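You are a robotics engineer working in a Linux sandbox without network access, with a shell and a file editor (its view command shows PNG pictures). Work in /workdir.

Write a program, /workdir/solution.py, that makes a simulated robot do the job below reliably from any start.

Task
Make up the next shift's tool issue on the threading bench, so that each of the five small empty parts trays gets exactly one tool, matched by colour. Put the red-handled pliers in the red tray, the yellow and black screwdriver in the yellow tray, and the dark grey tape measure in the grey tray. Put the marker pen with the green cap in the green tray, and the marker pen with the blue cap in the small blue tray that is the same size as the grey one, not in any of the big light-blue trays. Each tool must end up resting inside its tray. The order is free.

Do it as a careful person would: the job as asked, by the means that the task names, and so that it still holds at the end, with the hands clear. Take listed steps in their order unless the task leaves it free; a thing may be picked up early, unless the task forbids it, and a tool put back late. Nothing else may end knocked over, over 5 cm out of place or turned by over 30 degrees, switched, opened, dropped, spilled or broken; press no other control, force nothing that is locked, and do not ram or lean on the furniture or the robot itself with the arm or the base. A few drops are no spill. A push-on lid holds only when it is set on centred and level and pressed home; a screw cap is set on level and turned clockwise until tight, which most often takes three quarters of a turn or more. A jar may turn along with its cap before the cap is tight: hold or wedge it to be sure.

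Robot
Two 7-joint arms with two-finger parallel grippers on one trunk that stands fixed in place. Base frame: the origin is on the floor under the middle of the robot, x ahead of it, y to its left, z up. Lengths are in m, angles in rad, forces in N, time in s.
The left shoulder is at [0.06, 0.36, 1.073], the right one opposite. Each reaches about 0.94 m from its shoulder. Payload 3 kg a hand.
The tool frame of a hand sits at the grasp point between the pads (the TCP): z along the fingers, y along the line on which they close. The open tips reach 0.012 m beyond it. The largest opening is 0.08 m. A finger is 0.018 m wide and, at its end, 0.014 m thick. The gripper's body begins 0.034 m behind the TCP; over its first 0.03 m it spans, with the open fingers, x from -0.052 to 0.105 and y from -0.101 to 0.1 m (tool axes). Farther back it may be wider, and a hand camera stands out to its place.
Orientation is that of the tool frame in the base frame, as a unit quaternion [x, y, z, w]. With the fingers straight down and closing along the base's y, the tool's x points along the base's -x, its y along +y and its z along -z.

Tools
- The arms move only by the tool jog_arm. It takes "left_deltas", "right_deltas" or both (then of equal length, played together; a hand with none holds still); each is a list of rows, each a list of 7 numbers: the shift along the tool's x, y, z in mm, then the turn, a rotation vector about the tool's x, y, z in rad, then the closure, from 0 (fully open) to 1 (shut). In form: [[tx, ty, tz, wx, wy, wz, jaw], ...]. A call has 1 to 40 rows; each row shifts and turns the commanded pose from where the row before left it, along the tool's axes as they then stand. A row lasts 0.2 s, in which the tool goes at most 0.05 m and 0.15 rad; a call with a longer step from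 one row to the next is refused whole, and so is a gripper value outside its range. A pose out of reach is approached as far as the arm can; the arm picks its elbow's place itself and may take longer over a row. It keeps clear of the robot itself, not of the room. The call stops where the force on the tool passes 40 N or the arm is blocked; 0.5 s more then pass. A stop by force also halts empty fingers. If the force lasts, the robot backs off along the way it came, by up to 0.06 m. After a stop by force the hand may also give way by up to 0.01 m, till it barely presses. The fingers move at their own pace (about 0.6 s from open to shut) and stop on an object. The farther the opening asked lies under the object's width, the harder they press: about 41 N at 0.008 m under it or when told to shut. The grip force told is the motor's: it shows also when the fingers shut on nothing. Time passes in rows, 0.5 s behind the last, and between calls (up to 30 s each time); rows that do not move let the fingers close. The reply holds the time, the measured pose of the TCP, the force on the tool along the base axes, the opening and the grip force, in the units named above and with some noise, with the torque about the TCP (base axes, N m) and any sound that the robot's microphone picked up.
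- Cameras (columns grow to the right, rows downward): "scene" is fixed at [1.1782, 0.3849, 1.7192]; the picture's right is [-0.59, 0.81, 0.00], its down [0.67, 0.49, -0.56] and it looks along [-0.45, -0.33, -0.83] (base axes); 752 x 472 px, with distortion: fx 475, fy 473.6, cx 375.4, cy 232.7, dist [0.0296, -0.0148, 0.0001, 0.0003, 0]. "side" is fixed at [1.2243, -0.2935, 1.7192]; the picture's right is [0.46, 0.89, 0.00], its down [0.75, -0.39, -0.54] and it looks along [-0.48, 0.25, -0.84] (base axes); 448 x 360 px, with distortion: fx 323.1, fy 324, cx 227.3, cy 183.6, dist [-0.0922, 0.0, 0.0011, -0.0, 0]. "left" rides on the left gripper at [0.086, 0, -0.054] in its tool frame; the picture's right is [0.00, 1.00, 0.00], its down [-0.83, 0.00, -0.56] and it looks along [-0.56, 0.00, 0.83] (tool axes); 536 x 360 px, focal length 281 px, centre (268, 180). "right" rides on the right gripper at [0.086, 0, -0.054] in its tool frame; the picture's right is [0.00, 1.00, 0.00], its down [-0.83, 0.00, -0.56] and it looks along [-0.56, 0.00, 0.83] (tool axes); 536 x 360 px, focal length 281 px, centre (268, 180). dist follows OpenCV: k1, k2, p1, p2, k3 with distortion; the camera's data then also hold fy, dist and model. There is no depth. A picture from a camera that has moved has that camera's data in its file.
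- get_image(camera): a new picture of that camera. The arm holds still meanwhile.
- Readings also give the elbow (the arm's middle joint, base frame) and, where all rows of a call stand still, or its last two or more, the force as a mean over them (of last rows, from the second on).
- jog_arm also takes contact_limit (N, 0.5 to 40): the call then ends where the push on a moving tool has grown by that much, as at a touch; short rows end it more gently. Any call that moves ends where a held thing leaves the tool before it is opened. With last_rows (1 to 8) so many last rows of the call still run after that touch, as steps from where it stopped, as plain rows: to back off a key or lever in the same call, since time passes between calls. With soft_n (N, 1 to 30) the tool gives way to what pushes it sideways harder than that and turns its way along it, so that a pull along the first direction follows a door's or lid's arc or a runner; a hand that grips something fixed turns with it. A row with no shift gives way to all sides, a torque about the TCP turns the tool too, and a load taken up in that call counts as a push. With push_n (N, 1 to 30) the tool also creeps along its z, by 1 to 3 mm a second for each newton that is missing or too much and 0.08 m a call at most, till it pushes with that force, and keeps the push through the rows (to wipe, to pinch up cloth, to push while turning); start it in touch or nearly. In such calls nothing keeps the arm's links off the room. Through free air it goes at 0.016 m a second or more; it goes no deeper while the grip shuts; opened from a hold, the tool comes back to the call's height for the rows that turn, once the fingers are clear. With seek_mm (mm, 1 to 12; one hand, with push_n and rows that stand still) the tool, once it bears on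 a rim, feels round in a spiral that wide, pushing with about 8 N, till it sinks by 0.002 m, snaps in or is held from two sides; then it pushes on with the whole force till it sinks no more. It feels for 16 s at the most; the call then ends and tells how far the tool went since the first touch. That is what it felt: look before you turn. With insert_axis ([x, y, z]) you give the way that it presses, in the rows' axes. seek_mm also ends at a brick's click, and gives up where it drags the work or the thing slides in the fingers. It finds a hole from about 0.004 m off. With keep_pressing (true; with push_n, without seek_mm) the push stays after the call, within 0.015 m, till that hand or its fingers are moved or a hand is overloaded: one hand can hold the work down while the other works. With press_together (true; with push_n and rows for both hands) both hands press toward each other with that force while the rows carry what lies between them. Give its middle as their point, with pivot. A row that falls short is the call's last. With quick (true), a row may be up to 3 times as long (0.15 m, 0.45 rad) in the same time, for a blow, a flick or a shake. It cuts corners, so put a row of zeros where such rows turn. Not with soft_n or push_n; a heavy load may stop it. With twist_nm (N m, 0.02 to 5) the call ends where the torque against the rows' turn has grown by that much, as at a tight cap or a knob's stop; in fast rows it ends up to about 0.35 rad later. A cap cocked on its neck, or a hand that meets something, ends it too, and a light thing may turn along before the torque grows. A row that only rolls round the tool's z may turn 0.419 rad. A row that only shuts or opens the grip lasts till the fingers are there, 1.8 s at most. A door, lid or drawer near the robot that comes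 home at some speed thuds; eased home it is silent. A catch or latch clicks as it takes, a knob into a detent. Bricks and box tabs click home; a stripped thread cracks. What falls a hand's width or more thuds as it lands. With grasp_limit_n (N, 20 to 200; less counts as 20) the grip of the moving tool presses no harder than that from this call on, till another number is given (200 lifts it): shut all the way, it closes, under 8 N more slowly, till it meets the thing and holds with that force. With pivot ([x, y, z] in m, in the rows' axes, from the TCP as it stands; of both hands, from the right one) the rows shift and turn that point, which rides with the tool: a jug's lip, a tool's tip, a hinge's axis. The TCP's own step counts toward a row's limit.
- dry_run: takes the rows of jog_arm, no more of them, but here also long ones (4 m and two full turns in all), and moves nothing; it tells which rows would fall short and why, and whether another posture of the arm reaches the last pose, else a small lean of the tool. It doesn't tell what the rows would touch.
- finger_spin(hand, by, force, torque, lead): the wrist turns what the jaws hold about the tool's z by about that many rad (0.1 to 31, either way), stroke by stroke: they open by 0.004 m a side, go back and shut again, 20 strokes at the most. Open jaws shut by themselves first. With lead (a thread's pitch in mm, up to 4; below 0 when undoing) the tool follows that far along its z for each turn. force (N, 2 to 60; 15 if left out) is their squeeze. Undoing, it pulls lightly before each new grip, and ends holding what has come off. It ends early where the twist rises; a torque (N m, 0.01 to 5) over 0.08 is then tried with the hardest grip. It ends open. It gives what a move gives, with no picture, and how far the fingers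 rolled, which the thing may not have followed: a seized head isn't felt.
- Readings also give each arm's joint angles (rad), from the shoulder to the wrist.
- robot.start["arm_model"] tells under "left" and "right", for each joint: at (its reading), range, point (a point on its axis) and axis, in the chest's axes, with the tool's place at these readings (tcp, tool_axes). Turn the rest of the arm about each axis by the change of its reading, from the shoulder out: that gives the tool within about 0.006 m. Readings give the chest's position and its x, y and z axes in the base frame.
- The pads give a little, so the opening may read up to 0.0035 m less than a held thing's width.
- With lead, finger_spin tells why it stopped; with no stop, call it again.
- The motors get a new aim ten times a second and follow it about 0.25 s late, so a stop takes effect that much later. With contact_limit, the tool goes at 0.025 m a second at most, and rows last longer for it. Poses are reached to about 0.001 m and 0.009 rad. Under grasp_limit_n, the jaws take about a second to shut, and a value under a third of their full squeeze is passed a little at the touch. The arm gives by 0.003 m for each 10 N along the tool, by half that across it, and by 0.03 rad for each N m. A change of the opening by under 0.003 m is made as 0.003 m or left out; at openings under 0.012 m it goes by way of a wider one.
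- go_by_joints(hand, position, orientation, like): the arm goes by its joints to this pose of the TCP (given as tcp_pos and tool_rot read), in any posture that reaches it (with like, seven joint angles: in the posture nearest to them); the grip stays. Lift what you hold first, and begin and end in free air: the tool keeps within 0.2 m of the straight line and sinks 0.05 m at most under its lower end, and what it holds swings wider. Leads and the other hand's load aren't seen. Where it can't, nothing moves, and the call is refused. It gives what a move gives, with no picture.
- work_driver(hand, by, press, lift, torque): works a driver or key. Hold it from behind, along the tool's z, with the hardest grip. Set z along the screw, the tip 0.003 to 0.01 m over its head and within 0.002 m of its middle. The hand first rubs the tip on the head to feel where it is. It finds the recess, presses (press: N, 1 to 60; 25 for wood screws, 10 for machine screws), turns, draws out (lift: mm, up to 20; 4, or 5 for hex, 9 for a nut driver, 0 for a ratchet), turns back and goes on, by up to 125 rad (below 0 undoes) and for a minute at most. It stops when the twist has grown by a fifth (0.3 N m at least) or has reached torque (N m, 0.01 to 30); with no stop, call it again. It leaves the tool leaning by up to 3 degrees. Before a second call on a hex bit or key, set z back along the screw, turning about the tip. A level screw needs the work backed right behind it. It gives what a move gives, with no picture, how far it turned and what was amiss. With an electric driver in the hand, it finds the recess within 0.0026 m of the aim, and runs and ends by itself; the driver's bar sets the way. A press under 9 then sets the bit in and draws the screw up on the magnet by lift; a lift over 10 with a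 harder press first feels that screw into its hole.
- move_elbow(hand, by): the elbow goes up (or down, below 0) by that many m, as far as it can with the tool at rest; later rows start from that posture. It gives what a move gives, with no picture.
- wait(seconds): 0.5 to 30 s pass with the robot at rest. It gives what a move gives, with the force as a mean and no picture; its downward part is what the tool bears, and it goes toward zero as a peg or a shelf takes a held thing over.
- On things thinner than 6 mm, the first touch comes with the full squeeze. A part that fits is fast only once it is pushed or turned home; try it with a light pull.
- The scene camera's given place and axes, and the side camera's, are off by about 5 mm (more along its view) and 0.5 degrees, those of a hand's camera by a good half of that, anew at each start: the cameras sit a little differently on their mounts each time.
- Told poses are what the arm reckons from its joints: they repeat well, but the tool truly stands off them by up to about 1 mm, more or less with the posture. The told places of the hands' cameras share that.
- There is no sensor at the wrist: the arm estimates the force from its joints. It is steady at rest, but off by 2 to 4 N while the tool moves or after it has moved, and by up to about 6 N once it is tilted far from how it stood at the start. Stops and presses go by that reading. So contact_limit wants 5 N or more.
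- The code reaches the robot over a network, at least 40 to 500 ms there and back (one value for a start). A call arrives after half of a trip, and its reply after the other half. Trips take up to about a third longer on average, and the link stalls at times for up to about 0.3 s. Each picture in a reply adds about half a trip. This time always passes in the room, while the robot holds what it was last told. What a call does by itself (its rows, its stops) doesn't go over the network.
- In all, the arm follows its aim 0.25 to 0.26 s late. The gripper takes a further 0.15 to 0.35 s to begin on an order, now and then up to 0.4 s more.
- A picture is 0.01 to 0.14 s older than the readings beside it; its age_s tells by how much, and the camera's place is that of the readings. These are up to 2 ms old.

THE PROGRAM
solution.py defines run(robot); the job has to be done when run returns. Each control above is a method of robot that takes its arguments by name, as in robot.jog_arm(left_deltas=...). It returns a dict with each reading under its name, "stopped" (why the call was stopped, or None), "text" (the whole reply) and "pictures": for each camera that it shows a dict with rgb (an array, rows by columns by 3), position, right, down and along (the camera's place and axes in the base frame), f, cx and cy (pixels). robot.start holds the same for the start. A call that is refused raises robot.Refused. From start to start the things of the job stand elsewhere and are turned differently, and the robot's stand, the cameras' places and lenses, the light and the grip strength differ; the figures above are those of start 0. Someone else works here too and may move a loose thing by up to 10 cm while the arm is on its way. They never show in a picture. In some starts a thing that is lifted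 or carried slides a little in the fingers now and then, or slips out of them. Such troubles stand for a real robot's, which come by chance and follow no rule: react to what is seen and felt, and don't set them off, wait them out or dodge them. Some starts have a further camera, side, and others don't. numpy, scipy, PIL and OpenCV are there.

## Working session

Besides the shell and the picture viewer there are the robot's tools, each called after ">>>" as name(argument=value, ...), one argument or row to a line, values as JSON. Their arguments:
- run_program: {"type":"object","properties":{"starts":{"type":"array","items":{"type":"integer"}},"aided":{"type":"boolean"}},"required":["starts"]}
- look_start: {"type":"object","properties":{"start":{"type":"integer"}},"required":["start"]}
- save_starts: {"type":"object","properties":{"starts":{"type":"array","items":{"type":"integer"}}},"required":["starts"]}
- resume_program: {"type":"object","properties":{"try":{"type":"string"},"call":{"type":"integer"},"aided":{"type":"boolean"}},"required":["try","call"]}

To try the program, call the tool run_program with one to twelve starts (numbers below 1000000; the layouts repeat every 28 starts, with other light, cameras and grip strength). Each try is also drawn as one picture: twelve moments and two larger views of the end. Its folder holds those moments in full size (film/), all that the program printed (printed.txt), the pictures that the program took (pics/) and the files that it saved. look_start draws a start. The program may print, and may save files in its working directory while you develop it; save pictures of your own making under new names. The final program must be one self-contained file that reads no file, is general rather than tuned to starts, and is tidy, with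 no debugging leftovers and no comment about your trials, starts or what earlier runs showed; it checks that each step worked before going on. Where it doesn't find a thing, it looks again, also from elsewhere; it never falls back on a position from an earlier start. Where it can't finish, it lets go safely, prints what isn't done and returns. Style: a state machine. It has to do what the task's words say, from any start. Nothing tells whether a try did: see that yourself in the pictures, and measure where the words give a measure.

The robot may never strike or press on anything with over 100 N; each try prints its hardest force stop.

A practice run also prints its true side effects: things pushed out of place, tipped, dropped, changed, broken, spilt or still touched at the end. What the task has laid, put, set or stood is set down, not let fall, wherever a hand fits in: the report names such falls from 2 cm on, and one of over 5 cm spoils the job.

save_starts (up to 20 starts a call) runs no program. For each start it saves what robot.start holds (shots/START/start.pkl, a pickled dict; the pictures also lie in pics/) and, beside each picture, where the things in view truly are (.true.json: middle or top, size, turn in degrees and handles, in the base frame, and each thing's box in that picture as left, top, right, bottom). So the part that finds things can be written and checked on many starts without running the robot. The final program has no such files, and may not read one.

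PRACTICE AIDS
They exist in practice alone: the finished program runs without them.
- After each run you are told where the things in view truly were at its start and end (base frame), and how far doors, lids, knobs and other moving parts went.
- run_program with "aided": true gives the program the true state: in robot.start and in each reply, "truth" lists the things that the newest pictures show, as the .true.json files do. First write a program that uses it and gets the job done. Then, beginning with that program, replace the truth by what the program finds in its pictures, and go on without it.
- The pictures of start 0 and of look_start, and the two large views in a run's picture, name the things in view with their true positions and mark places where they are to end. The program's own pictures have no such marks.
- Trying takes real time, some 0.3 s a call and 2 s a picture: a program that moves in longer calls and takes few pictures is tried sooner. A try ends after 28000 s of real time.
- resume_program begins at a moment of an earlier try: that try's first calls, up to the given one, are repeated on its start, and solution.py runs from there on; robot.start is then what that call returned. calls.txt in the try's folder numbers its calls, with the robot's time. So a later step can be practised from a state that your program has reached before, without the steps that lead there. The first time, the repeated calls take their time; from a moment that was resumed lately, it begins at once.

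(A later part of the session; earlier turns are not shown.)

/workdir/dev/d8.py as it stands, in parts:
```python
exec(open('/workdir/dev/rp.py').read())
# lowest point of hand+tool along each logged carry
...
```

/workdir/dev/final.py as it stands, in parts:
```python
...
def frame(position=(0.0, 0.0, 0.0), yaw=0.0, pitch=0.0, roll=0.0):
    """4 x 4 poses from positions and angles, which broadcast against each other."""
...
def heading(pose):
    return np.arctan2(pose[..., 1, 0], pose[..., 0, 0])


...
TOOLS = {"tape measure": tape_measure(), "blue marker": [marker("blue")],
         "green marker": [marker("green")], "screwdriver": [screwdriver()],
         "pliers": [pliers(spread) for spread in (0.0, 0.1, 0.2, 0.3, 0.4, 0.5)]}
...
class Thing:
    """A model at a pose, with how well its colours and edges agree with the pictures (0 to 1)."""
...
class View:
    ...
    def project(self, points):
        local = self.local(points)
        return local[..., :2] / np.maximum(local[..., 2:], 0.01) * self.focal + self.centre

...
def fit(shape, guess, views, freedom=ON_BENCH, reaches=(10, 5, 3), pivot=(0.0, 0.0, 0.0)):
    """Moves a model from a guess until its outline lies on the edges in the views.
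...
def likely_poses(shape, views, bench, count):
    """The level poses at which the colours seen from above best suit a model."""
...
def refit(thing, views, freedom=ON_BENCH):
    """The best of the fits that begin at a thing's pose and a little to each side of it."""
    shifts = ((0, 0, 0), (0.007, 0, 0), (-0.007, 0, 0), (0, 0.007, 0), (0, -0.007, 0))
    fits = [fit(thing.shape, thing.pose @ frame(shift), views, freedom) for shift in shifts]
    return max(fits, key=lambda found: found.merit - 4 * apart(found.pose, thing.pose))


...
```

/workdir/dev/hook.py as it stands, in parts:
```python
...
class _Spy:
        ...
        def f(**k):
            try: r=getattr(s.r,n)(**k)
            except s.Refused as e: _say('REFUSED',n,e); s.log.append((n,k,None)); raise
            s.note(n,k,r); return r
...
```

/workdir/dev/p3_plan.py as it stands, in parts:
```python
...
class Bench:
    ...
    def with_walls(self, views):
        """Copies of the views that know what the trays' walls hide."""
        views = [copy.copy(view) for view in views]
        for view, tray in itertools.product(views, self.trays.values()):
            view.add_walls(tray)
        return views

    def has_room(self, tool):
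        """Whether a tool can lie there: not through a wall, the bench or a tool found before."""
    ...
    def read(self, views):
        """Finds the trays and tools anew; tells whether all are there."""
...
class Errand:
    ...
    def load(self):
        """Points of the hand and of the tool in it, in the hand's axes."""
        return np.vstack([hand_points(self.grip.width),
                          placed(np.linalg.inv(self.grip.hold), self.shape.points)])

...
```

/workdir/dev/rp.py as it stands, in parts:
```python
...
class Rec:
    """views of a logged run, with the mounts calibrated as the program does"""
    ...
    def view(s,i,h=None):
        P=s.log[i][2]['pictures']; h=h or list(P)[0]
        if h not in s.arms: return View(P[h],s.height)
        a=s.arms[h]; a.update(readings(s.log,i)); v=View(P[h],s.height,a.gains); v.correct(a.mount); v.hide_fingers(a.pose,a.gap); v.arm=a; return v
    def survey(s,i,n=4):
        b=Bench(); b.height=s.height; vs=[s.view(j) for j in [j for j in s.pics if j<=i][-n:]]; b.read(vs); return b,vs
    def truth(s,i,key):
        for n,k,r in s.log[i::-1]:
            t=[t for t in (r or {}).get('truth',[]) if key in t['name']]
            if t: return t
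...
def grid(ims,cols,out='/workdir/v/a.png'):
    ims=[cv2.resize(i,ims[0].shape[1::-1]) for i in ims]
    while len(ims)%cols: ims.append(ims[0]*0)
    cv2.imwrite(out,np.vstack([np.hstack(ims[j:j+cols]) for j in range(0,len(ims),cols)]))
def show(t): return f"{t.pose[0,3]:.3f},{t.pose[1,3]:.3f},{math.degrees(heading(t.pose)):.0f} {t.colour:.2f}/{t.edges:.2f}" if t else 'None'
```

>>> run_program(
  starts=[119,120,121,122,123,124,125,126,127,128],
  aided=true,
)

```text
start 119: the program ran to its end; ended at 639 s after 316 calls; force stops 0; side effects: tape measure on the floor; picture: runs/016_start119/film.png
truly, at the start (base frame, m): pliers middle [0.681, -0.273, 0.758], turned -170.0 degrees; parts tray middle [0.906, -0.378, 0.77], turned 170.0 degrees; cross screwdriver middle [0.694, -0.089, 0.761], turned -40.0 degrees; parts tray middle [0.88, -0.11, 0.77], turned 0.0 degrees; marker pen middle [0.689, 0.203, 0.759], turned -17.0 degrees; parts tray middle [0.88, 0.05, 0.775], turned 0.0 degrees; tape measure middle [0.638, 0.094, 0.783], turned 141.0 degrees; parts tray middle [0.88, 0.21, 0.775], turned 0.0 degrees; marker pen middle [0.705, 0.31, 0.759], turned 140.0 degrees; parts tray middle [0.902, 0.431, 0.775], turned 99.0 degrees
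truly, at the end (base frame, m): pliers middle [0.91, -0.372, 0.762], turned 171.0 degrees; parts tray middle [0.907, -0.381, 0.77], turned 171.0 degrees; cross screwdriver middle [0.881, -0.131, 0.76], turned -14.0 degrees; parts tray middle [0.88, -0.11, 0.77], turned 0.0 degrees; marker pen middle [0.873, 0.068, 0.762], turned 0.0 degrees; parts tray middle [0.88, 0.05, 0.775], turned 0.0 degrees; tape measure middle [0.446, 0.067, 0.02], turned 139.0 degrees; parts tray middle [0.88, 0.21, 0.775], turned 0.0 degrees; marker pen middle [0.883, 0.43, 0.764], turned 92.0 degrees; parts tray middle [0.902, 0.431, 0.775], turned 99.0 degrees; insulating sleeve middle [0.813, -0.7, 0.823], turned -151.0 degrees; insulating sleeve middle [0.868, -0.696, 0.823], turned 115.0 degrees
Not done: tape measure not seen resting in the grey tray.
ca | TA ap gr li ca re | BL ap gr li ca re | GR ap gr li ca re | SC ap gr li ca re | PL ap gr li ca re | GR ok | SC ok | TA ap | PL ok | BL ok | fi 640s real 1842s

start 120: the program ran to its end; ended at 739 s after 294 calls; force stops 0; side effects: line driver was dropped, not set down; tape measure was dropped, not set down; cross screwdriver was let fall 7 cm into its place; tape measure was let fall 9 cm into its place; picture: runs/016_start120/film.png
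truly, at the start (base frame, m): pliers middle [0.674, -0.367, 0.758], turned -48.0 degrees; parts tray middle [0.881, -0.413, 0.77], turned -158.0 degrees; cross screwdriver middle [0.691, -0.127, 0.761], turned 75.0 degrees; parts tray middle [0.886, -0.203, 0.77], turned -38.0 degrees; marker pen middle [0.664, 0.128, 0.759], turned -43.0 degrees; parts tray middle [0.88, 0.0, 0.775], turned 0.0 degrees; tape measure middle [0.668, 0.245, 0.783], turned -83.0 degrees; parts tray middle [0.88, 0.16, 0.775], turned 0.0 degrees; marker pen middle [0.735, 0.377, 0.759], turned -99.0 degrees; parts tray middle [0.881, 0.377, 0.775], turned 109.0 degrees
truly, at the end (base frame, m): pliers middle [0.887, -0.42, 0.762], turned -158.0 degrees; parts tray middle [0.882, -0.412, 0.77], turned -158.0 degrees; cross screwdriver middle [0.895, -0.193, 0.765], turned -18.0 degrees; parts tray middle [0.886, -0.203, 0.77], turned -38.0 degrees; marker pen middle [0.868, -0.001, 0.763], turned -19.0 degrees; parts tray middle [0.88, -0.001, 0.775], turned 0.0 degrees; tape measure middle [0.908, 0.143, 0.787], turned 65.0 degrees; parts tray middle [0.881, 0.158, 0.775], turned 0.0 degrees; marker pen middle [0.934, 0.437, 0.762], turned 131.0 degrees; parts tray middle [0.928, 0.422, 0.775], turned 107.0 degrees
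Not done properly: tape measure fell into the grey tray and could not be retaken.
ca | TA ap gr li ca re | BL ap gr li ca re | GR ap gr li re | SC ap gr li ca re | PL ap gr li ca re | BL ok | GR ap gr li ca re | SC ok | PL ok | GR ok | TA ap | TA ap | TA ap | TA ap | TA ap | TA ap | TA ap | TA ap | TA ap | fi 739s real 1840s

start 121: the program ran to its end; ended at 614 s after 290 calls; force stops 0; side effects: marker on the floor; picture: runs/016_start121/film.png
truly, at the start (base frame, m): pliers middle [0.711, -0.515, 0.758], turned 44.0 degrees; parts tray middle [0.908, -0.402, 0.77], turned -116.0 degrees; cross screwdriver middle [0.682, -0.206, 0.761], turned -18.0 degrees; parts tray middle [0.88, -0.16, 0.77], turned 0.0 degrees; marker pen middle [0.717, 0.198, 0.759], turned -100.0 degrees; parts tray middle [0.88, 0.0, 0.775], turned 0.0 degrees; tape measure middle [0.662, 0.172, 0.783], turned -85.0 degrees; parts tray middle [0.88, 0.16, 0.775], turned 0.0 degrees; marker pen middle [0.639, 0.421, 0.759], turned -71.0 degrees; parts tray middle [0.804, 0.397, 0.775], turned 77.0 degrees
truly, at the end (base frame, m): pliers middle [0.91, -0.397, 0.762], turned 41.0 degrees; parts tray middle [0.908, -0.402, 0.77], turned -116.0 degrees; cross screwdriver middle [0.879, -0.169, 0.761], turned -7.0 degrees; parts tray middle [0.88, -0.16, 0.77], turned 0.0 degrees; marker pen middle [0.874, 0.008, 0.763], turned -9.0 degrees; parts tray middle [0.88, 0.0, 0.775], turned 0.0 degrees; tape measure middle [0.853, 0.16, 0.77], turned 53.0 degrees; parts tray middle [0.88, 0.16, 0.775], turned 0.0 degrees; marker pen middle [0.155, 0.416, 0.008], turned 18.0 degrees; parts tray middle [0.804, 0.397, 0.775], turned 77.0 degrees
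Not done: blue marker not seen resting in the blue tray.
ca | TA ap gr li ca re | BL ap gr li ca re | SC ap gr li ca re | TA ap | SC ok | TA ap | TA ok | GR ap gr li ca re | GR ok | PL ap gr li ca re | PL ok | fi 614s real 1718s

start 122: the program ran to its end; ended at 515 s after 220 calls; force stops 0; side effects: line driver was dropped, not set down; tape measure was dropped, not set down; marker was dropped, not set down; cross screwdriver was let fall 9 cm into its place; tape measure was let fall 7 cm into its place; marker pen was let fall 8 cm into its place; picture: runs/016_start122/film.png
truly, at the start (base frame, m): pliers middle [0.656, -0.475, 0.758], turned 89.0 degrees; parts tray middle [0.838, -0.395, 0.77], turned -175.0 degrees; cross screwdriver middle [0.627, -0.279, 0.761], turned -88.0 degrees; parts tray middle [0.868, -0.178, 0.77], turned 159.0 degrees; marker pen middle [0.684, 0.014, 0.759], turned 59.0 degrees; parts tray middle [0.88, 0.0, 0.775], turned 0.0 degrees; tape measure middle [0.656, 0.224, 0.783], turned -3.0 degrees; parts tray middle [0.915, 0.154, 0.775], turned 179.0 degrees; marker pen middle [0.775, 0.469, 0.759], turned 177.0 degrees; parts tray middle [0.88, 0.32, 0.775], turned 0.0 degrees
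truly, at the end (base frame, m): pliers middle [0.842, -0.402, 0.762], turned -175.0 degrees; parts tray middle [0.84, -0.395, 0.77], turned -175.0 degrees; cross screwdriver middle [0.774, -0.272, 0.761], turned -98.0 degrees; parts tray middle [0.868, -0.178, 0.77], turned 159.0 degrees; marker pen middle [0.874, 0.011, 0.763], turned -6.0 degrees; parts tray middle [0.88, 0.0, 0.775], turned 0.0 degrees; tape measure middle [0.938, 0.17, 0.787], turned -157.0 degrees; parts tray middle [0.919, 0.155, 0.775], turned 178.0 degrees; marker pen middle [0.874, 0.334, 0.763], turned 179.0 degrees; parts tray middle [0.88, 0.32, 0.775], turned 0.0 degrees
Not done properly: tape measure fell into the grey tray and could not be retaken.
Not done: screwdriver not seen resting in the yellow tray.
ca | TA ap gr li ca re | BL ap gr li ca re | GR ap gr li re | SC ap gr li ca re | PL ap gr li re | BL ok | GR ap gr li ca re | PL ap gr li ca re | GR ok | PL ap gr li re | PL ok | fi 514s real 1624s

start 123: the program ran to its end; ended at 1030 s after 404 calls; force stops 0; side effects: line pliers was dropped, not set down; tape measure was dropped, not set down; pliers was let fall 8 cm into its place; tape measure was let fall 8 cm into its place; picture: runs/016_start123/film.png
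truly, at the start (base frame, m): pliers middle [0.667, -0.43, 0.758], turned -79.0 degrees; parts tray middle [0.91, -0.424, 0.77], turned 2.0 degrees; cross screwdriver middle [0.654, -0.185, 0.761], turned -128.0 degrees; parts tray middle [0.833, -0.253, 0.77], turned -5.0 degrees; marker pen middle [0.663, 0.004, 0.759], turned 5.0 degrees; parts tray middle [0.88, -0.05, 0.775], turned 0.0 degrees; tape measure middle [0.686, 0.078, 0.783], turned -106.0 degrees; parts tray middle [0.88, 0.11, 0.775], turned 0.0 degrees; marker pen middle [0.665, 0.237, 0.759], turned 119.0 degrees; parts tray middle [0.924, 0.28, 0.775], turned -5.0 degrees
truly, at the end (base frame, m): pliers middle [0.785, -0.423, 0.767], turned -109.0 degrees; parts tray middle [0.91, -0.424, 0.77], turned 2.0 degrees; cross screwdriver middle [0.837, -0.262, 0.765], turned -22.0 degrees; parts tray middle [0.833, -0.253, 0.77], turned -4.0 degrees; marker pen middle [0.875, -0.063, 0.764], turned -180.0 degrees; parts tray middle [0.88, -0.05, 0.775], turned 0.0 degrees; tape measure middle [0.843, 0.122, 0.787], turned -2.0 degrees; parts tray middle [0.878, 0.11, 0.775], turned 0.0 degrees; marker pen middle [0.918, 0.287, 0.764], turned 174.0 degrees; parts tray middle [0.924, 0.28, 0.775], turned -5.0 degrees
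Not done: pliers not seen resting in the red tray.
ca | TA ap gr li ca re | BL ap gr li ca re | GR ap gr li re | PL ap gr li ca re | SC ap gr | TA ok | BL ok | GR ap gr li ca re | SC ap gr li ca re | TA ok | GR ap gr li re | SC ap gr li re | GR ok | SC ok | PL ap | PL ap | PL ap | PL ap | PL ap | PL ap | PL ap | PL ap | PL ap | fi 1030s real 3701s

start 124: the program ran to its end; ended at 604 s after 257 calls; force stops 0; side effects: line pliers was dropped, not set down; pliers was let fall 8 cm into its place; picture: runs/016_start124/film.png
truly, at the start (base frame, m): pliers middle [0.702, -0.385, 0.758], turned -54.0 degrees; parts tray middle [0.923, -0.39, 0.77], turned 166.0 degrees; cross screwdriver middle [0.67, -0.198, 0.761], turned 103.0 degrees; parts tray middle [0.88, -0.16, 0.77], turned 0.0 degrees; marker pen middle [0.672, -0.069, 0.759], turned -18.0 degrees; parts tray middle [0.88, 0.0, 0.775], turned 0.0 degrees; tape measure middle [0.712, 0.128, 0.783], turned -32.0 degrees; parts tray middle [0.88, 0.16, 0.775], turned 0.0 degrees; marker pen middle [0.739, 0.338, 0.759], turned -98.0 degrees; parts tray middle [0.918, 0.367, 0.775], turned -116.0 degrees
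truly, at the end (base frame, m): pliers middle [0.816, -0.392, 0.781], turned -108.0 degrees; parts tray middle [0.925, -0.391, 0.77], turned 166.0 degrees; cross screwdriver middle [0.879, -0.161, 0.764], turned -1.0 degrees; parts tray middle [0.88, -0.16, 0.77], turned 0.0 degrees; marker pen middle [0.869, 0.0, 0.763], turned -20.0 degrees; parts tray middle [0.88, 0.0, 0.775], turned 0.0 degrees; tape measure middle [0.849, 0.162, 0.77], turned -56.0 degrees; parts tray middle [0.882, 0.16, 0.775], turned 0.0 degrees; marker pen middle [0.919, 0.355, 0.763], turned -135.0 degrees; parts tray middle [0.918, 0.367, 0.775], turned -116.0 degrees
Not done: pliers not seen resting in the red tray.
ca | TA ap gr li ca re | BL ap gr li ca re | GR ap gr li ca re | SC ap gr li ca re | PL ap gr li ca re | TA ok | BL ok | GR ok | SC ok | fi 604s real 1828s

start 125: the program ran to its end; ended at 646 s after 274 calls; force stops 0; side effects: line pliers was dropped, not set down; marker was dropped, not set down; pliers was let fall 5 cm into its place; marker pen was let fall 5 cm into its place; marker pen was let fall 5 cm into its place; picture: runs/016_start125/film.png
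truly, at the start (base frame, m): pliers middle [0.692, -0.291, 0.758], turned -90.0 degrees; parts tray middle [0.836, -0.375, 0.77], turned -84.0 degrees; cross screwdriver middle [0.681, -0.059, 0.761], turned 118.0 degrees; parts tray middle [0.91, -0.148, 0.77], turned 49.0 degrees; marker pen middle [0.674, 0.107, 0.759], turned 43.0 degrees; parts tray middle [0.88, 0.05, 0.775], turned 0.0 degrees; tape measure middle [0.669, 0.238, 0.783], turned -25.0 degrees; parts tray middle [0.88, 0.21, 0.775], turned 0.0 degrees; marker pen middle [0.803, 0.588, 0.759], turned -179.0 degrees; parts tray middle [0.769, 0.383, 0.775], turned 176.0 degrees
truly, at the end (base frame, m): pliers middle [0.788, -0.36, 0.794], turned -76.0 degrees; parts tray middle [0.836, -0.375, 0.77], turned -84.0 degrees; cross screwdriver middle [0.905, -0.149, 0.765], turned 49.0 degrees; parts tray middle [0.91, -0.148, 0.77], turned 49.0 degrees; marker pen middle [0.874, 0.061, 0.762], turned -11.0 degrees; parts tray middle [0.88, 0.05, 0.775], turned 0.0 degrees; tape measure middle [0.862, 0.213, 0.788], turned -148.0 degrees; parts tray middle [0.886, 0.21, 0.775], turned 0.0 degrees; marker pen middle [0.772, 0.388, 0.764], turned -165.0 degrees; parts tray middle [0.769, 0.383, 0.775], turned 176.0 degrees; insulating sleeve middle [0.813, -0.7, 0.823], turned -151.0 degrees; insulating sleeve middle [0.868, -0.696, 0.823], turned 115.0 degrees
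Not done: pliers not seen resting in the red tray.
ca | TA ap gr li ca re | BL ap gr li ca re | GR ap gr li ca re | SC ap gr li ca re | PL ap gr | GR ok | SC ok | PL ap gr li ca re | TA ok | BL ap dr | BL ok | fi 646s real 1694s

start 126: the program ran to its end; ended at 1114 s after 432 calls; force stops 0; side effects: tape measure was dropped, not set down; pliers was let fall 4 cm into its place; tape measure was let fall 7 cm into its place; picture: runs/016_start126/film.png
truly, at the start (base frame, m): pliers middle [0.67, -0.444, 0.758], turned -59.0 degrees; parts tray middle [0.838, -0.348, 0.77], turned -111.0 degrees; cross screwdriver middle [0.626, -0.042, 0.761], turned 94.0 degrees; parts tray middle [0.88, -0.16, 0.77], turned 0.0 degrees; marker pen middle [0.705, -0.185, 0.759], turned 156.0 degrees; parts tray middle [0.88, 0.0, 0.775], turned 0.0 degrees; tape measure middle [0.66, 0.265, 0.783], turned 113.0 degrees; parts tray middle [0.88, 0.16, 0.775], turned 0.0 degrees; marker pen middle [0.836, 0.499, 0.759], turned 75.0 degrees; parts tray middle [0.88, 0.32, 0.775], turned 0.0 degrees
truly, at the end (base frame, m): pliers middle [0.803, -0.373, 0.799], turned -96.0 degrees; parts tray middle [0.838, -0.348, 0.77], turned -111.0 degrees; cross screwdriver middle [0.88, -0.177, 0.765], turned -15.0 degrees; parts tray middle [0.88, -0.16, 0.77], turned 0.0 degrees; marker pen middle [0.884, 0.005, 0.763], turned 169.0 degrees; parts tray middle [0.88, 0.0, 0.775], turned 0.0 degrees; tape measure middle [0.935, 0.154, 0.787], turned -119.0 degrees; parts tray middle [0.88, 0.158, 0.775], turned 0.0 degrees; marker pen middle [0.868, 0.321, 0.763], turned 39.0 degrees; parts tray middle [0.88, 0.32, 0.775], turned 0.0 degrees
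Not done: tape measure not seen resting in the grey tray.
Not done: pliers not seen resting in the red tray.
ca | TA ap gr li ca re | BL ap gr li ca re | GR ap gr li ca re | SC ap gr li ca re | PL ap gr li ca re | BL ok | GR ok | SC ok | TA ap | TA ap dr | TA ap | TA ap dr | TA ap | TA ap dr | TA ap | TA ap | TA ap | fi 1114s real 3682s

start 127: the program ran to its end; ended at 774 s after 330 calls; force stops 0; side effects: tape measure on the floor; line pliers/arm is still touched; line driver was dropped, not set down; cross screwdriver was let fall 6 cm into its place; picture: runs/016_start127/film.png
truly, at the start (base frame, m): pliers middle [0.693, -0.421, 0.758], turned -62.0 degrees; parts tray middle [0.951, -0.388, 0.77], turned 105.0 degrees; cross screwdriver middle [0.687, -0.189, 0.761], turned -157.0 degrees; parts tray middle [0.88, -0.16, 0.77], turned 0.0 degrees; marker pen middle [0.703, -0.055, 0.759], turned 7.0 degrees; parts tray middle [0.88, 0.0, 0.775], turned 0.0 degrees; tape measure middle [0.664, 0.146, 0.783], turned -157.0 degrees; parts tray middle [0.88, 0.16, 0.775], turned 0.0 degrees; marker pen middle [0.722, 0.306, 0.759], turned -80.0 degrees; parts tray middle [0.894, 0.411, 0.775], turned 173.0 degrees
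truly, at the end (base frame, m): pliers middle [0.702, -0.465, 1.068], turned -6.0 degrees; parts tray middle [0.933, -0.393, 0.77], turned 104.0 degrees; cross screwdriver middle [0.883, -0.167, 0.765], turned -4.0 degrees; parts tray middle [0.88, -0.16, 0.77], turned 0.0 degrees; marker pen middle [0.869, -0.002, 0.762], turned -174.0 degrees; parts tray middle [0.88, 0.0, 0.775], turned 0.0 degrees; tape measure middle [0.318, 0.245, 0.02], turned 82.0 degrees; parts tray middle [0.88, 0.16, 0.775], turned 0.0 degrees; marker pen middle [0.888, 0.399, 0.763], turned -2.0 degrees; parts tray middle [0.894, 0.411, 0.775], turned 173.0 degrees
Not done: tape measure not seen resting in the grey tray.
Not done: pliers not seen resting in the red tray.
ca | TA ap gr li ca re | BL ap gr li ca re | GR ap gr li re | SC ap gr li ca re | BL ok | GR ap gr li ca re | SC ok | GR ok | PL ap gr li ca re | PL ap gr | fi 774s real 1911s

start 128: the program ran to its end; ended at 786 s after 336 calls; force stops 0; side effects: tape measure was dropped, not set down; tape measure was let fall 8 cm into its place; picture: runs/016_start128/film.png
truly, at the start (base frame, m): pliers middle [0.769, -0.497, 0.758], turned 138.0 degrees; parts tray middle [0.88, -0.31, 0.77], turned 0.0 degrees; cross screwdriver middle [0.641, -0.282, 0.761], turned -89.0 degrees; parts tray middle [0.88, -0.16, 0.77], turned 0.0 degrees; marker pen middle [0.642, -0.1, 0.759], turned 104.0 degrees; parts tray middle [0.88, 0.0, 0.775], turned 0.0 degrees; tape measure middle [0.651, 0.156, 0.783], turned -75.0 degrees; parts tray middle [0.88, 0.16, 0.775], turned 0.0 degrees; marker pen middle [0.749, 0.336, 0.759], turned 80.0 degrees; parts tray middle [0.88, 0.32, 0.775], turned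 0.0 degrees
truly, at the end (base frame, m): pliers middle [0.882, -0.318, 0.762], turned 180.0 degrees; parts tray middle [0.88, -0.31, 0.77], turned 0.0 degrees; cross screwdriver middle [0.884, -0.148, 0.763], turned 10.0 degrees; parts tray middle [0.881, -0.16, 0.77], turned 0.0 degrees; marker pen middle [0.866, -0.001, 0.763], turned 153.0 degrees; parts tray middle [0.88, 0.0, 0.775], turned 0.0 degrees; tape measure middle [0.933, 0.18, 0.788], turned -77.0 degrees; parts tray middle [0.88, 0.161, 0.775], turned 0.0 degrees; marker pen middle [0.873, 0.33, 0.764], turned 28.0 degrees; parts tray middle [0.88, 0.32, 0.775], turned 0.0 degrees
Not done properly: tape measure fell into the grey tray and could not be retaken.
ca | TA ap gr li ca re | BL ap gr li ca re | GR ap gr li ca re | SC ap gr li ca re | PL ap gr li ca re | SC ok | PL ok | GR ap ok | BL ap dr | TA ap dr | BL ap dr | BL ok | TA ap | TA ap dr | TA ap | TA ap dr | TA ap dr | TA ap dr | TA ap dr | TA ap dr | fi 786s real 1795s
```

```bash
cd /workdir/dev; cat > d9.py <<'E'
import pickle,glob,sys,re,numpy as np
# per drop: where it truly landed, and what happened to that tool afterwards
KEY={'tape measure':6,'blue marker':8,'green marker':4,'screwdriver':2,'pliers':0}
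for d in sorted(glob.glob('/workdir/runs/'+sys.argv[1])):
    L=pickle.load(open(d+'/log.pkl','rb')); S=pickle.load(open(d+'/states.pkl','rb')); T=[l for l in open(d+'/trace.txt') if l.startswith('[')]
    print('==',d.split('/')[-1])
    hist={}
    for s,l in zip(S,T):
        if s[1]=='SURVEY' and s[3]:
            n=s[3]['name']; tr=L[s[0]][2]['truth']; t=[t for t in tr if t['name'][:4]==dict(t='tape',b='mark',g='mark',s='cros',p='plie')[n[0]]]
            t=t[-1 if n[0]=='b' else 0] if t else None; f=s[5].get(n)
            hist.setdefault(n,[]).append(f"->{t and (t['centre'],t['yaw'],t['tilt'])} seen {f and (np.round(f[0][:3,3],3).tolist(),round(f[1],2),round(f[2],2))}".replace(' ',''))
        if s[1]=='CHOOSE' and s[2]=='APPROACH': hist.setdefault(s[3]['name'],[]).append('\n     '+f"[{s[0]}] "+' '.join(l.split('cost')[1].split()[:1])+(' DRAG' if 'DRAG' in l else '' if 'spot None' in l else ' RELAY'))
        if s[1] in('GRASP','LIFT','CARRY','LOWER','APPROACH') and s[2] in('SURVEY','RELEASE'): hist[s[3]['name']].append(s[1][:3])
    for n in sys.argv[2:]:
        for k in hist:
            if k[0]==n: print(' ',k,' '.join(hist[k][:24]))
E
python d9.py 016_start120 s t; python d9.py 016_start122 s t b g;  python d9.py 016_start123 t p; python d9.py 016_start125 b g p
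```

```text
== 016_start120
  screwdriver 
     [70] 2.2 CAR ->([0.885,-0.184,0.765],-15.0,0)seen([0.883,-0.183,0.765],0.52,0.97) 
     [147] 4.4 LOW ->([0.895,-0.193,0.765],-18.0,0)seen([0.892,-0.192,0.765],0.52,0.98)
  tape measure 
     [18] 0.7 CAR ->([0.908,0.143,0.787],65.0,155)seen([0.908,0.138,0.787],0.49,0.9) 
     [213] 5.9 DRAG APP ->([0.908,0.143,0.787],65.0,155)seen([0.908,0.138,0.787],0.5,0.92) 
     [222] 5.9 DRAG APP ->([0.908,0.143,0.787],65.0,155)seen([0.908,0.139,0.787],0.5,0.9) 
     [231] 5.8 DRAG APP ->([0.908,0.143,0.787],65.0,155)seen([0.908,0.138,0.787],0.49,0.9) 
     [240] 5.9 DRAG APP ->([0.908,0.143,0.787],65.0,155)seen([0.908,0.138,0.787],0.49,0.9) 
     [249] 5.9 DRAG APP ->([0.908,0.143,0.787],65.0,155)seen([0.908,0.138,0.787],0.49,0.9) 
     [258] 5.8 DRAG APP ->([0.908,0.143,0.787],65.0,155)seen([0.908,0.139,0.787],0.49,0.89) 
     [267] 5.9 DRAG APP ->([0.908,0.143,0.787],65.0,155)seen([0.907,0.138,0.787],0.5,0.91)
== 016_start122
  screwdriver 
     [70] 1.5 CAR ->([0.774,-0.272,0.761],-98.0,44)seen([0.66,0.672,0.806],0.51,0.89)
  tape measure 
     [18] 1.2 CAR ->([0.938,0.17,0.787],-157.0,155)seen([0.939,0.171,0.787],0.49,0.86)
  blue marker 
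     [36] 2.9 CAR ->([0.871,0.339,0.763],178.0,0)seen([0.873,0.337,0.763],0.67,0.99) 
     [105] 8.0 LOW ->([0.874,0.334,0.763],179.0,0)seen([0.876,0.333,0.763],0.67,0.99)
  green marker 
     [54] 5.5 LIF ->([0.66,0.029,0.758],63.0,145)seen([0.661,0.029,0.759],0.89,1.0) 
     [127] 5.7 CAR ->([0.699,-0.059,0.759],-19.0,18)seen([0.699,-0.057,0.759],0.88,1.0) 
     [163] 5.5 LOW ->([0.874,0.011,0.763],-6.0,0)seen([0.874,0.013,0.763],0.62,0.98)
== 016_start123
  tape measure 
     [18] 1.1 CAR ->([0.833,0.132,0.787],-46.0,1)seen([0.833,0.133,0.786],0.57,0.98) 
     [100] 2.8 LOW ->([0.831,0.134,0.787],-29.0,1)seen([0.83,0.134,0.786],0.56,0.99) 
     [190] 5.4 LOW ->([0.843,0.122,0.787],-2.0,1)seen([0.842,0.12,0.786],0.58,0.99)
  pliers 
     [70] 7.3 CAR ->([0.785,-0.423,0.767],-109.0,59)seen([0.794,-0.426,0.763],0.57,0.93) 
     [325] 10.0 APP ->([0.785,-0.423,0.767],-109.0,59)seen([0.794,-0.426,0.762],0.57,0.93) 
     [334] 11.8 APP ->([0.785,-0.423,0.767],-109.0,59)seen([0.793,-0.426,0.764],0.56,0.92) 
     [343] 14.0 APP ->([0.785,-0.423,0.767],-109.0,59)seen([0.794,-0.427,0.761],0.57,0.91) 
     [351] 11.7 APP ->([0.785,-0.423,0.767],-109.0,59)seen([0.794,-0.427,0.762],0.56,0.93) 
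     [360] 12.2 APP ->([0.785,-0.423,0.767],-109.0,59)seen([0.794,-0.426,0.762],0.56,0.93) 
     [369] 12.3 APP ->([0.785,-0.423,0.767],-109.0,59)seen([0.793,-0.426,0.764],0.56,0.93) 
     [378] 13.3 APP ->([0.785,-0.423,0.767],-109.0,59)seen([0.794,-0.425,0.763],0.56,0.93)
== 016_start125
  blue marker 
     [36] 1.8 CAR ->([0.777,0.421,0.763],-177.0,0)seen([0.778,0.419,0.763],0.65,1.0) 
     [213] 1.9 DRAG ->([0.772,0.408,0.764],-178.0,72)seen([0.772,0.408,0.763],0.64,0.99) 
     [240] 7.9 LOW ->([0.772,0.388,0.764],-165.0,72)seen([0.772,0.388,0.763],0.65,0.99)
  green marker 
     [54] 4.9 CAR ->([0.843,0.065,0.785],19.0,51)seen([0.842,0.066,0.786],0.65,0.99) 
     [105] 5.3 LOW ->([0.874,0.061,0.762],-11.0,54)seen([0.874,0.062,0.763],0.64,0.97)
  pliers 
     [90] 6.7 GRA ->([0.664,-0.331,0.758],-70.0,1)seen([0.678,-0.327,0.758],0.63,0.98) 
     [148] 5.9 CAR ->([0.788,-0.36,0.794],-76.0,44)seenNone
```

```bash
cd /workdir/dev; for s in 119 121 124 126 127 128; do python d9.py 016_start$s t b g s p | sed 's/seen.*//' | grep -v "DRAG APP\|[0-9] APP" | tr -d '\n' | sed 's/  \([a-z]\)/\n\1/g; s/   */ /g'; echo; done;  python d9.py 016_start125 t s | sed 's/seen.*//'; python d9.py 016_start120 b g p | sed 's/seen.*//'
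```

```text
== 016_start119
tape measure [18] 0.4 CAR ->([0.446,0.067,0.02],139.0,90)
blue marker [48] 6.8 CAR ->([0.799,0.371,0.759],107.0,18) [281] 12.1 LOW ->([0.883,0.43,0.764],92.0,36)
green marker [78] 4.4 CAR ->([0.716,0.165,0.758],-7.0,145) [170] 4.2 LOW ->([0.873,0.068,0.762],0.0,162)
screwdriver [108] 1.9 CAR ->([0.818,-0.087,0.781],-47.0,153) [204] 2.8 LOW ->([0.881,-0.131,0.76],-14.0,157)
pliers [139] 6.4 CAR ->([0.776,-0.296,0.758],-150.0,1) [246] 7.6 LOW ->([0.91,-0.372,0.762],171.0,1)
== 016_start121
tape measure [18] 0.9 CAR ->([0.721,0.167,0.766],-87.0,90) [160] 6.2 LOW ->([0.853,0.16,0.77],53.0,90)
blue marker [36] 2.4 CAR ->([0.155,0.416,0.008],18.0,162)
green marker [182] 7.0 CAR ->([0.658,0.193,0.759],-98.0,18) [213] 6.2 LOW ->([0.874,0.008,0.763],-9.0,18)
screwdriver [67] 1.6 CAR ->([0.774,-0.149,0.785],-5.0,135) [106] 2.4 LOW ->([0.879,-0.169,0.761],-7.0,137)
pliers [249] 17.7 CAR ->([0.705,-0.448,0.758],35.0,179) [268] 17.8 LOW ->([0.91,-0.397,0.762],41.0,179)
== 016_start124
tape measure [18] 0.5 CAR ->([0.709,0.093,0.766],-36.0,90) [122] 3.4 LOW ->([0.849,0.162,0.77],-56.0,90)
blue marker [36] 7.3 CAR ->([0.758,0.341,0.759],-98.0,0) [155] 7.5 LOW ->([0.919,0.355,0.763],-135.0,0)
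green marker [54] 5.2 CAR ->([0.713,-0.069,0.759],-18.0,0) [189] 5.1 LOW ->([0.869,0.0,0.763],-20.0,0)
screwdriver [72] 2.0 CAR ->([0.828,-0.171,0.782],48.0,47) [223] 3.0 LOW ->([0.879,-0.161,0.764],-1.0,65)
pliers [90] 8.8 CAR ->([0.816,-0.392,0.781],-108.0,104)
== 016_start126
tape measure [18] 0.6 CAR ->([0.926,0.147,0.787],-121.0,155) [248] 7.5 DRAG ->([0.934,0.154,0.787],-120.0,155) [295] 9.9 DRAG ->([0.935,0.154,0.787],-119.0,155) [342] 12.4 DRAG ->([0.935,0.154,0.787],-119.0,155)
blue marker [36] 3.6 CAR ->([0.841,0.478,0.759],70.0,0) [123] 4.5 LOW ->([0.868,0.321,0.763],39.0,18)
green marker [55] 6.2 CAR ->([0.688,-0.2,0.759],135.0,144) [158] 6.1 LOW ->([0.884,0.005,0.763],169.0,144)
screwdriver [74] 2.2 CAR ->([0.818,-0.101,0.804],49.0,21) [192] 1.7 LOW ->([0.88,-0.177,0.765],-15.0,22)
pliers [92] 6.0 CAR ->([0.803,-0.373,0.799],-96.0,44)
== 016_start127
tape measure [18] 0.5 CAR ->([0.318,0.245,0.02],82.0,90)
blue marker [48] 3.9 CAR ->([0.678,0.403,0.759],-98.0,18) [137] 3.5 LOW ->([0.888,0.399,0.763],-2.0,18)
green marker [78] 5.3 LIF ->([0.704,-0.054,0.759],6.0,0) [171] 5.1 CAR ->([0.754,-0.031,0.792],6.0,31) [235] 6.7 LOW ->([0.869,-0.002,0.762],-174.0,36)
screwdriver [105] 2.6 CAR ->([0.879,-0.177,0.765],-18.0,0) [202] 3.6 LOW ->([0.883,-0.167,0.765],-4.0,0)
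pliers [271] 26.7 CAR ->([0.873,-0.416,0.765],-72.0,45) [301] 35.8 GRA ->([0.702,-0.465,1.068],-6.0,88)
== 016_start128
tape measure [18] 0.7 CAR ->([0.929,0.18,0.788],-77.0,101) [191] 8.1 DRAG ->([0.93,0.18,0.788],-77.0,101) [249] 8.2 DRAG ->([0.931,0.18,0.788],-77.0,101) [271] 8.5 DRAG ->([0.932,0.18,0.788],-77.0,101) [284] 8.6 DRAG ->([0.932,0.18,0.788],-77.0,101) [297] 8.7 DRAG ->([0.933,0.18,0.788],-77.0,101) [310] 8.8 DRAG ->([0.933,0.18,0.788],-77.0,101) [323] 8.8 DRAG ->([0.933,0.18,0.788],-77.0,101)
blue marker [36] 8.0 CAR ->([0.865,0.279,0.762],13.0,54) [177] 4.6 DRAG ->([0.876,0.292,0.763],13.0,18) [204] 2.7 DRAG ->([0.876,0.305,0.764],13.0,90) [218] 10.0 LOW ->([0.873,0.33,0.764],28.0,90)
green marker [54] 7.0 CAR ->([0.867,-0.002,0.763],164.0,0) [152] 26.4 LOW ->([0.866,-0.001,0.763],153.0,0)
screwdriver [73] 2.3 CAR ->([0.773,-0.213,0.785],-21.0,129) [109] 2.2 LOW ->([0.884,-0.148,0.763],10.0,101)
pliers [91] 6.2 CAR ->([0.782,-0.477,0.758],145.0,179) [130] 7.1 LOW ->([0.882,-0.318,0.762],180.0,179)
== 016_start125
  tape measure 
     [18] 0.4 CAR ->([0.934,0.242,0.788],-176.0,101)
     [179] 12.8 LOW ->([0.862,0.213,0.788],-148.0,101)
  screwdriver 
     [72] 3.2 CAR ->([0.726,-0.068,0.761],110.0,22)
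     [126] 3.7 LOW ->([0.905,-0.149,0.765],49.0,0)
== 016_start120
  blue marker 
     [36] 7.2 CAR ->([0.783,0.394,0.758],-133.0,54)
     [107] 9.0 LOW ->([0.934,0.437,0.762],131.0,36)
  green marker 
     [54] 5.6 LIF ->([0.693,0.142,0.759],-46.0,18)
     [128] 5.5 CAR ->([0.703,0.088,0.759],-39.0,18)
     [191] 5.1 LOW ->([0.868,-0.001,0.763],-19.0,18)
  pliers 
     [88] 7.1 CAR ->([0.703,-0.392,0.758],-65.0,179)
     [169] 7.4 LOW ->([0.887,-0.42,0.762],-158.0,179)
```

```bash
cd /workdir/runs; grep -A14 "green marker" 016_start128/trace.txt | grep -v "SURVEY>CH" | cut -c1-170; python - <<'E'
import pickle,numpy as np
for s,lo,hi in((128,152,172),(120,147,165),(122,105,122)):
    L=pickle.load(open(f'016_start{s}/log.pkl','rb')); print(s)
    for i in range(lo,hi):
        n,k,r=L[i]
        if r and 'clock' in r:
            h='left' if 'left_deltas' in k else 'right'
            print('  ',i,r['clock'],h[0],np.round(r[h+'_tcp_pos'],3),r[h+'_finger_gap'],end=';')
    print()
E
```

```text
[54 86s] CHOOSE>APPROACH green marker left cost 7.0 spot None at 0.057 lean 24/20 open 0.036
[56 99s] APPROACH>GRASP 0.640,-0.101,104 0.92/1.00 d [-0.3  0.4  0.4]
[61 109s] GRASP>LIFT gap 0.0192 F 39.9 off [ 1.  -0.7 -0.5] bias [  1.1 -11.2 -10.2] moved 0
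[62 112s] LIFT>CARRY 
DROPPED green marker 15 16
[65 118s] CARRY>RELEASE gap 0.0000
[66 119s] RELEASE>SURVEY 
[73 129s] CHOOSE>APPROACH screwdriver right cost 2.3 spot None at -0.041 lean 12/11 open 0.043
[75 141s] APPROACH>GRASP 0.640,-0.280,-89 0.64/0.98 d [-0.7 -0.6 -1.2]
[80 152s] GRASP>LIFT gap 0.0223 F 40.2 off [-0.4 -1.  -0.7] bias [-2.2 -5.   6. ] moved 1
[81 156s] LIFT>CARRY 
DROPPED screwdriver 10 16
[84 161s] CARRY>RELEASE gap 0.0000
[85 162s] RELEASE>SURVEY 
[91 168s] CHOOSE>APPROACH pliers right cost 6.2 spot None at 0.013 lean 14/11 open 0.075
[93 184s] APPROACH>GRASP 0.764,-0.503,138 0.67/1.00 d [-1.1 -0.2  0. ]
[98 194s] GRASP>LIFT gap 0.0475 F 40.7 off [-0.7 -0.3  0.7] bias [-1.6 -0.5 -0.2] moved 1
--
[152 324s] CHOOSE>APPROACH green marker left cost 26.4 spot None at 0.055 lean 13/14 open 0.028
[155 340s] APPROACH>APPROACH 0.867,-0.005,164 0.70/1.00 d [0.5 1.4 0.8]
[157 347s] APPROACH>GRASP 0.867,-0.005,163 0.68/0.91 d [-0.3 -0.2 -0.2]
[162 356s] GRASP>LIFT gap 0.0190 F 40.0 off [0.2 0.7 0.2] bias [0. 0. 0.] moved 0
[163 359s] LIFT>CARRY 
[164 360s] CARRY>ALIGN gap 0.0187
[165 360s] ALIGN>LOWER hold [-0.8  1.3 -0.2  1.   0.8  0.2] tray 0.880,-0.001,-0 0.95/1.00 d [0.1 0.2] fall 9
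[168 370s] LOWER>RELEASE off [-0.2  0.3 -1.3] 
[170 372s] RELEASE>SURVEY 
[177 382s] CHOOSE>APPROACH blue marker left cost 4.6 spot 0.10602002103024928 at -0.001 lean 12/ DRAG [ 9. 24.  0.]
[179 400s] APPROACH>DRAG 0.864,0.279,12 0.66/1.00 d [-0.5  0.  -1.4]
[184 412s] DRAG>SURVEY 
[191 422s] CHOOSE>APPROACH tape measure left cost 8.1 spot 0.05319910948972873 at 0.002 lean 29/ DRAG [-14. -19.  -0.]
128
   152 324.4 r [ 0.66  -0.419  1.11 ] 0.0799;   153 339.3 l [0.794 0.025 0.889] 0.0286;   154 340.1 l [0.792 0.023 0.89 ] 0.0286;   156 347.3 l [0.796 0.016 0.889] 0.0324;   158 348.6 l [0.83  0.005 0.854] 0.0324;   159 352.6 l [0.83  0.007 0.803] 0.0324;   160 355.2 l [0.83  0.007 0.774] 0.0324;   161 356.4 l [0.83  0.007 0.774] 0.019;   163 358.9 l [0.83  0.007 0.86 ] 0.019;   164 360.3 l [0.831 0.017 0.86 ] 0.0187;   166 363.0 l [0.829 0.015 0.862] 0.0187;   167 367.0 l [0.828 0.016 0.811] 0.0187;   168 369.6 l [0.828 0.016 0.781] 0.0187;   169 370.8 l [0.828 0.016 0.781] 0.0257;   170 372.4 l [0.828 0.015 0.854] 0.0257;   171 377.5 l [0.662 0.161 1.11 ] 0.0799;
120
   147 331.5 r [ 0.66 -0.42  1.11] 0.08;   148 349.2 r [ 0.818 -0.173  0.888] 0.0381;   150 350.8 r [ 0.842 -0.172  0.856] 0.0381;   151 355.2 r [ 0.845 -0.171  0.802] 0.0381;   152 358.0 r [ 0.843 -0.173  0.772] 0.0381;   153 359.4 r [ 0.843 -0.172  0.772] 0.0224;   155 362.2 r [ 0.842 -0.173  0.859] 0.0224;   156 363.5 r [ 0.851 -0.18   0.859] 0.0224;   158 365.5 r [ 0.853 -0.18   0.859] 0.0224;   159 369.9 r [ 0.853 -0.18   0.805] 0.0224;   160 372.7 r [ 0.853 -0.18   0.777] 0.0224;   161 374.5 r [ 0.853 -0.18   0.776] 0.0294;   162 376.6 r [ 0.852 -0.179  0.856] 0.0294;   163 383.1 l [0.659 0.16  1.11 ] 0.08;
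122
   105 219.6 r [ 0.659 -0.42   1.11 ] 0.08;   106 236.0 l [0.835 0.337 0.891] 0.0346;   108 237.3 l [0.836 0.338 0.852] 0.0346;   109 241.5 l [0.836 0.339 0.801] 0.0346;   110 244.4 l [0.836 0.338 0.77 ] 0.0346;   111 245.6 l [0.836 0.338 0.77 ] 0.019;   113 248.0 l [0.836 0.338 0.857] 0.019;   114 250.6 l [0.838 0.301 0.856] 0.019;   116 253.2 l [0.837 0.333 0.859] 0.019;   117 257.4 l [0.838 0.334 0.804] 0.019;   118 260.1 l [0.838 0.334 0.776] 0.019;   119 261.3 l [0.838 0.334 0.776] 0.0259;   120 263.2 l [0.837 0.334 0.851] 0.0259;   121 268.8 l [0.661 0.161 1.112] 0.08;
```

```bash
cd /workdir/dev; cat > d10.py <<'E'
exec(open('/workdir/dev/rp.py').read())
# crops round a tool's true place in the newest pictures before a call: run:call:key
ims=[]
for a in sys.argv[1:]:
    run,call,key=a.split(':'); R=Rec(run); call=int(call); t=R.truth(call,dict(p='plie',s='screw',t='tape',g='marker',b='marker')[key])[-1 if key=='b' else 0]; c=np.array(t['centre'])
    vs=[R.view(j) for j in [j for j in R.pics if j<=call][-4:]]
    vs=sorted(vs,key=lambda v:np.linalg.norm(v.project(c[None])[0]-v.centre))[:2]
    for v in vs:
        u=v.project(c[None])[0]; im=cv2.getRectSubPix(np.clip(v.image,0,255).astype(np.uint8)[...,::-1].copy(),(160,160),tuple(map(float,u))); im=cv2.resize(im,(320,320),interpolation=cv2.INTER_CUBIC)
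        cv2.putText(im,a[4:],(3,14),0,.5,(0,255,255),1); ims.append(im)
grid(ims,4)
E
python d10.py 016_start123:325:p 016_start124:122:p 016_start125:179:p 016_start126:123:p 016_start127:301:p 016_start122:90:s
```

```text
(no output)
```

View /workdir/v/a.png

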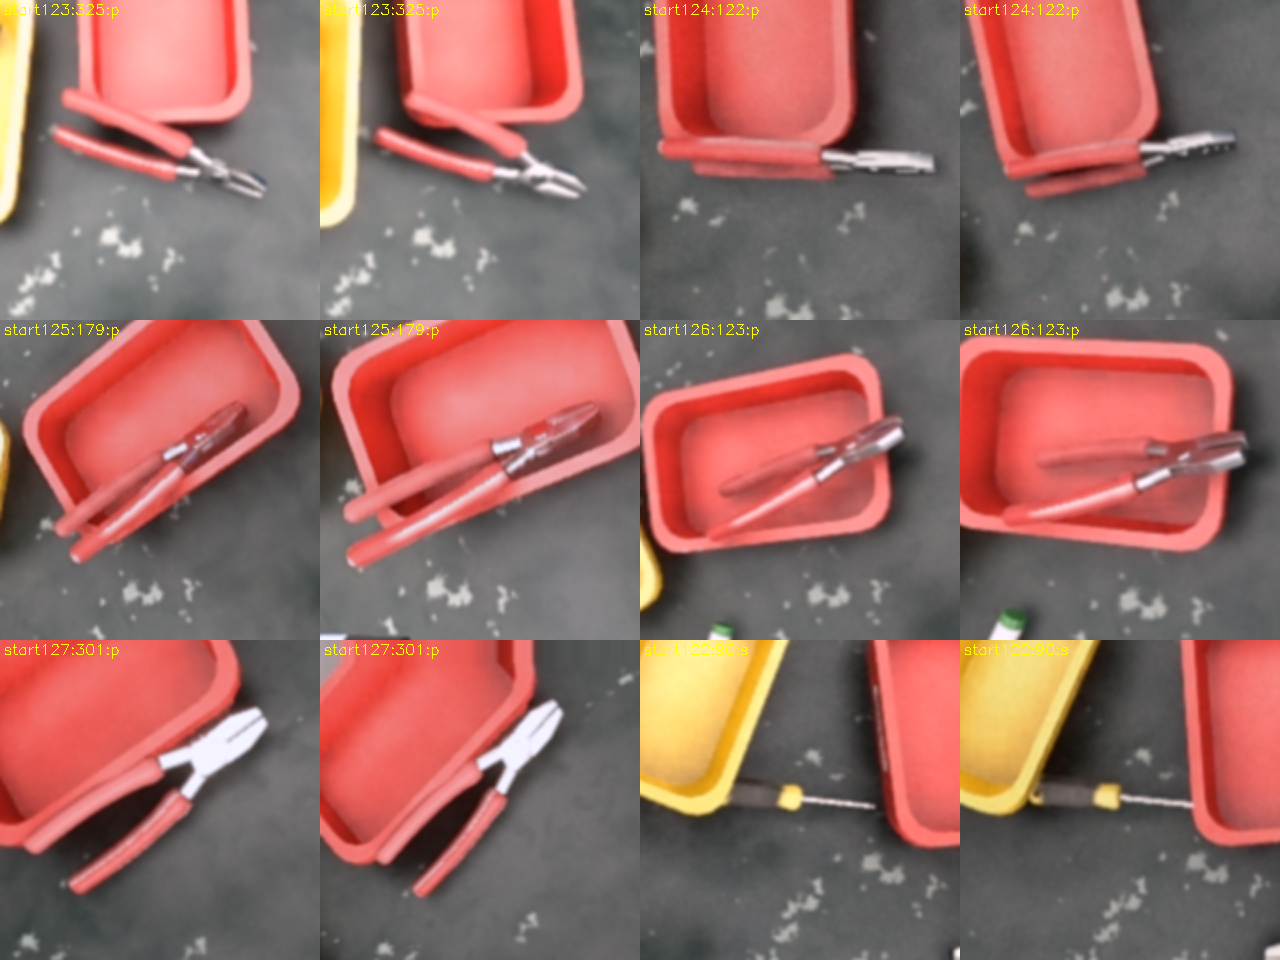

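```bash
cd /workdir/dev; cat > d11.py <<'E'
exec(open('/workdir/dev/rp.py').read())
R=Rec('016_start122'); b,vs=R.survey(90,4); vs=b.with_walls(vs); sh=TOOLS['screwdriver'][0]; b.tools={}
for p in likely_poses(sh,vs,b.height,12):
    t=fit(sh,p,vs); print(np.round(p[:2,3],3),round(math.degrees(heading(p))),show(t),b.has_room(t))
t=refit(Thing(sh,frame((.774,-.272,.761),math.radians(-98))),vs); print('true',show(t),b.has_room(t),t.credible)
E
python d11.py; python d10.py 016_start120:213:t 016_start122:54:t 016_start126:123:t 016_start128:109:t
```

```text
[ 0.776 -0.272] -84 0.776,-0.271,-96 0.60/0.99 False
[ 0.776 -0.2  ] 90 0.779,-0.199,89 0.55/0.93 False
[ 0.77  -0.263] 174 0.769,-0.263,178 0.50/0.40 True
[ 0.773 -0.269] -114 0.776,-0.270,-96 0.60/0.98 False
[ 0.77  -0.266] -156 0.769,-0.267,-159 0.50/0.54 True
[ 0.773 -0.257] 120 0.775,-0.257,102 0.44/0.87 True
[ 0.782 -0.266] -18 0.782,-0.267,-24 0.44/0.45 True
[ 0.779 -0.26 ] 54 0.777,-0.258,69 0.41/0.76 False
[ 0.803 -0.203] 66 0.789,-0.200,77 0.54/0.81 False
[ 0.782 -0.263] 12 0.782,-0.261,17 0.44/0.47 True
[ 0.779 -0.269] -54 0.778,-0.270,-69 0.46/0.65 True
[0.629 0.739] 36 0.630,0.735,35 0.45/0.93 True
true 0.775,-0.271,-96 0.61/0.99 False True
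```

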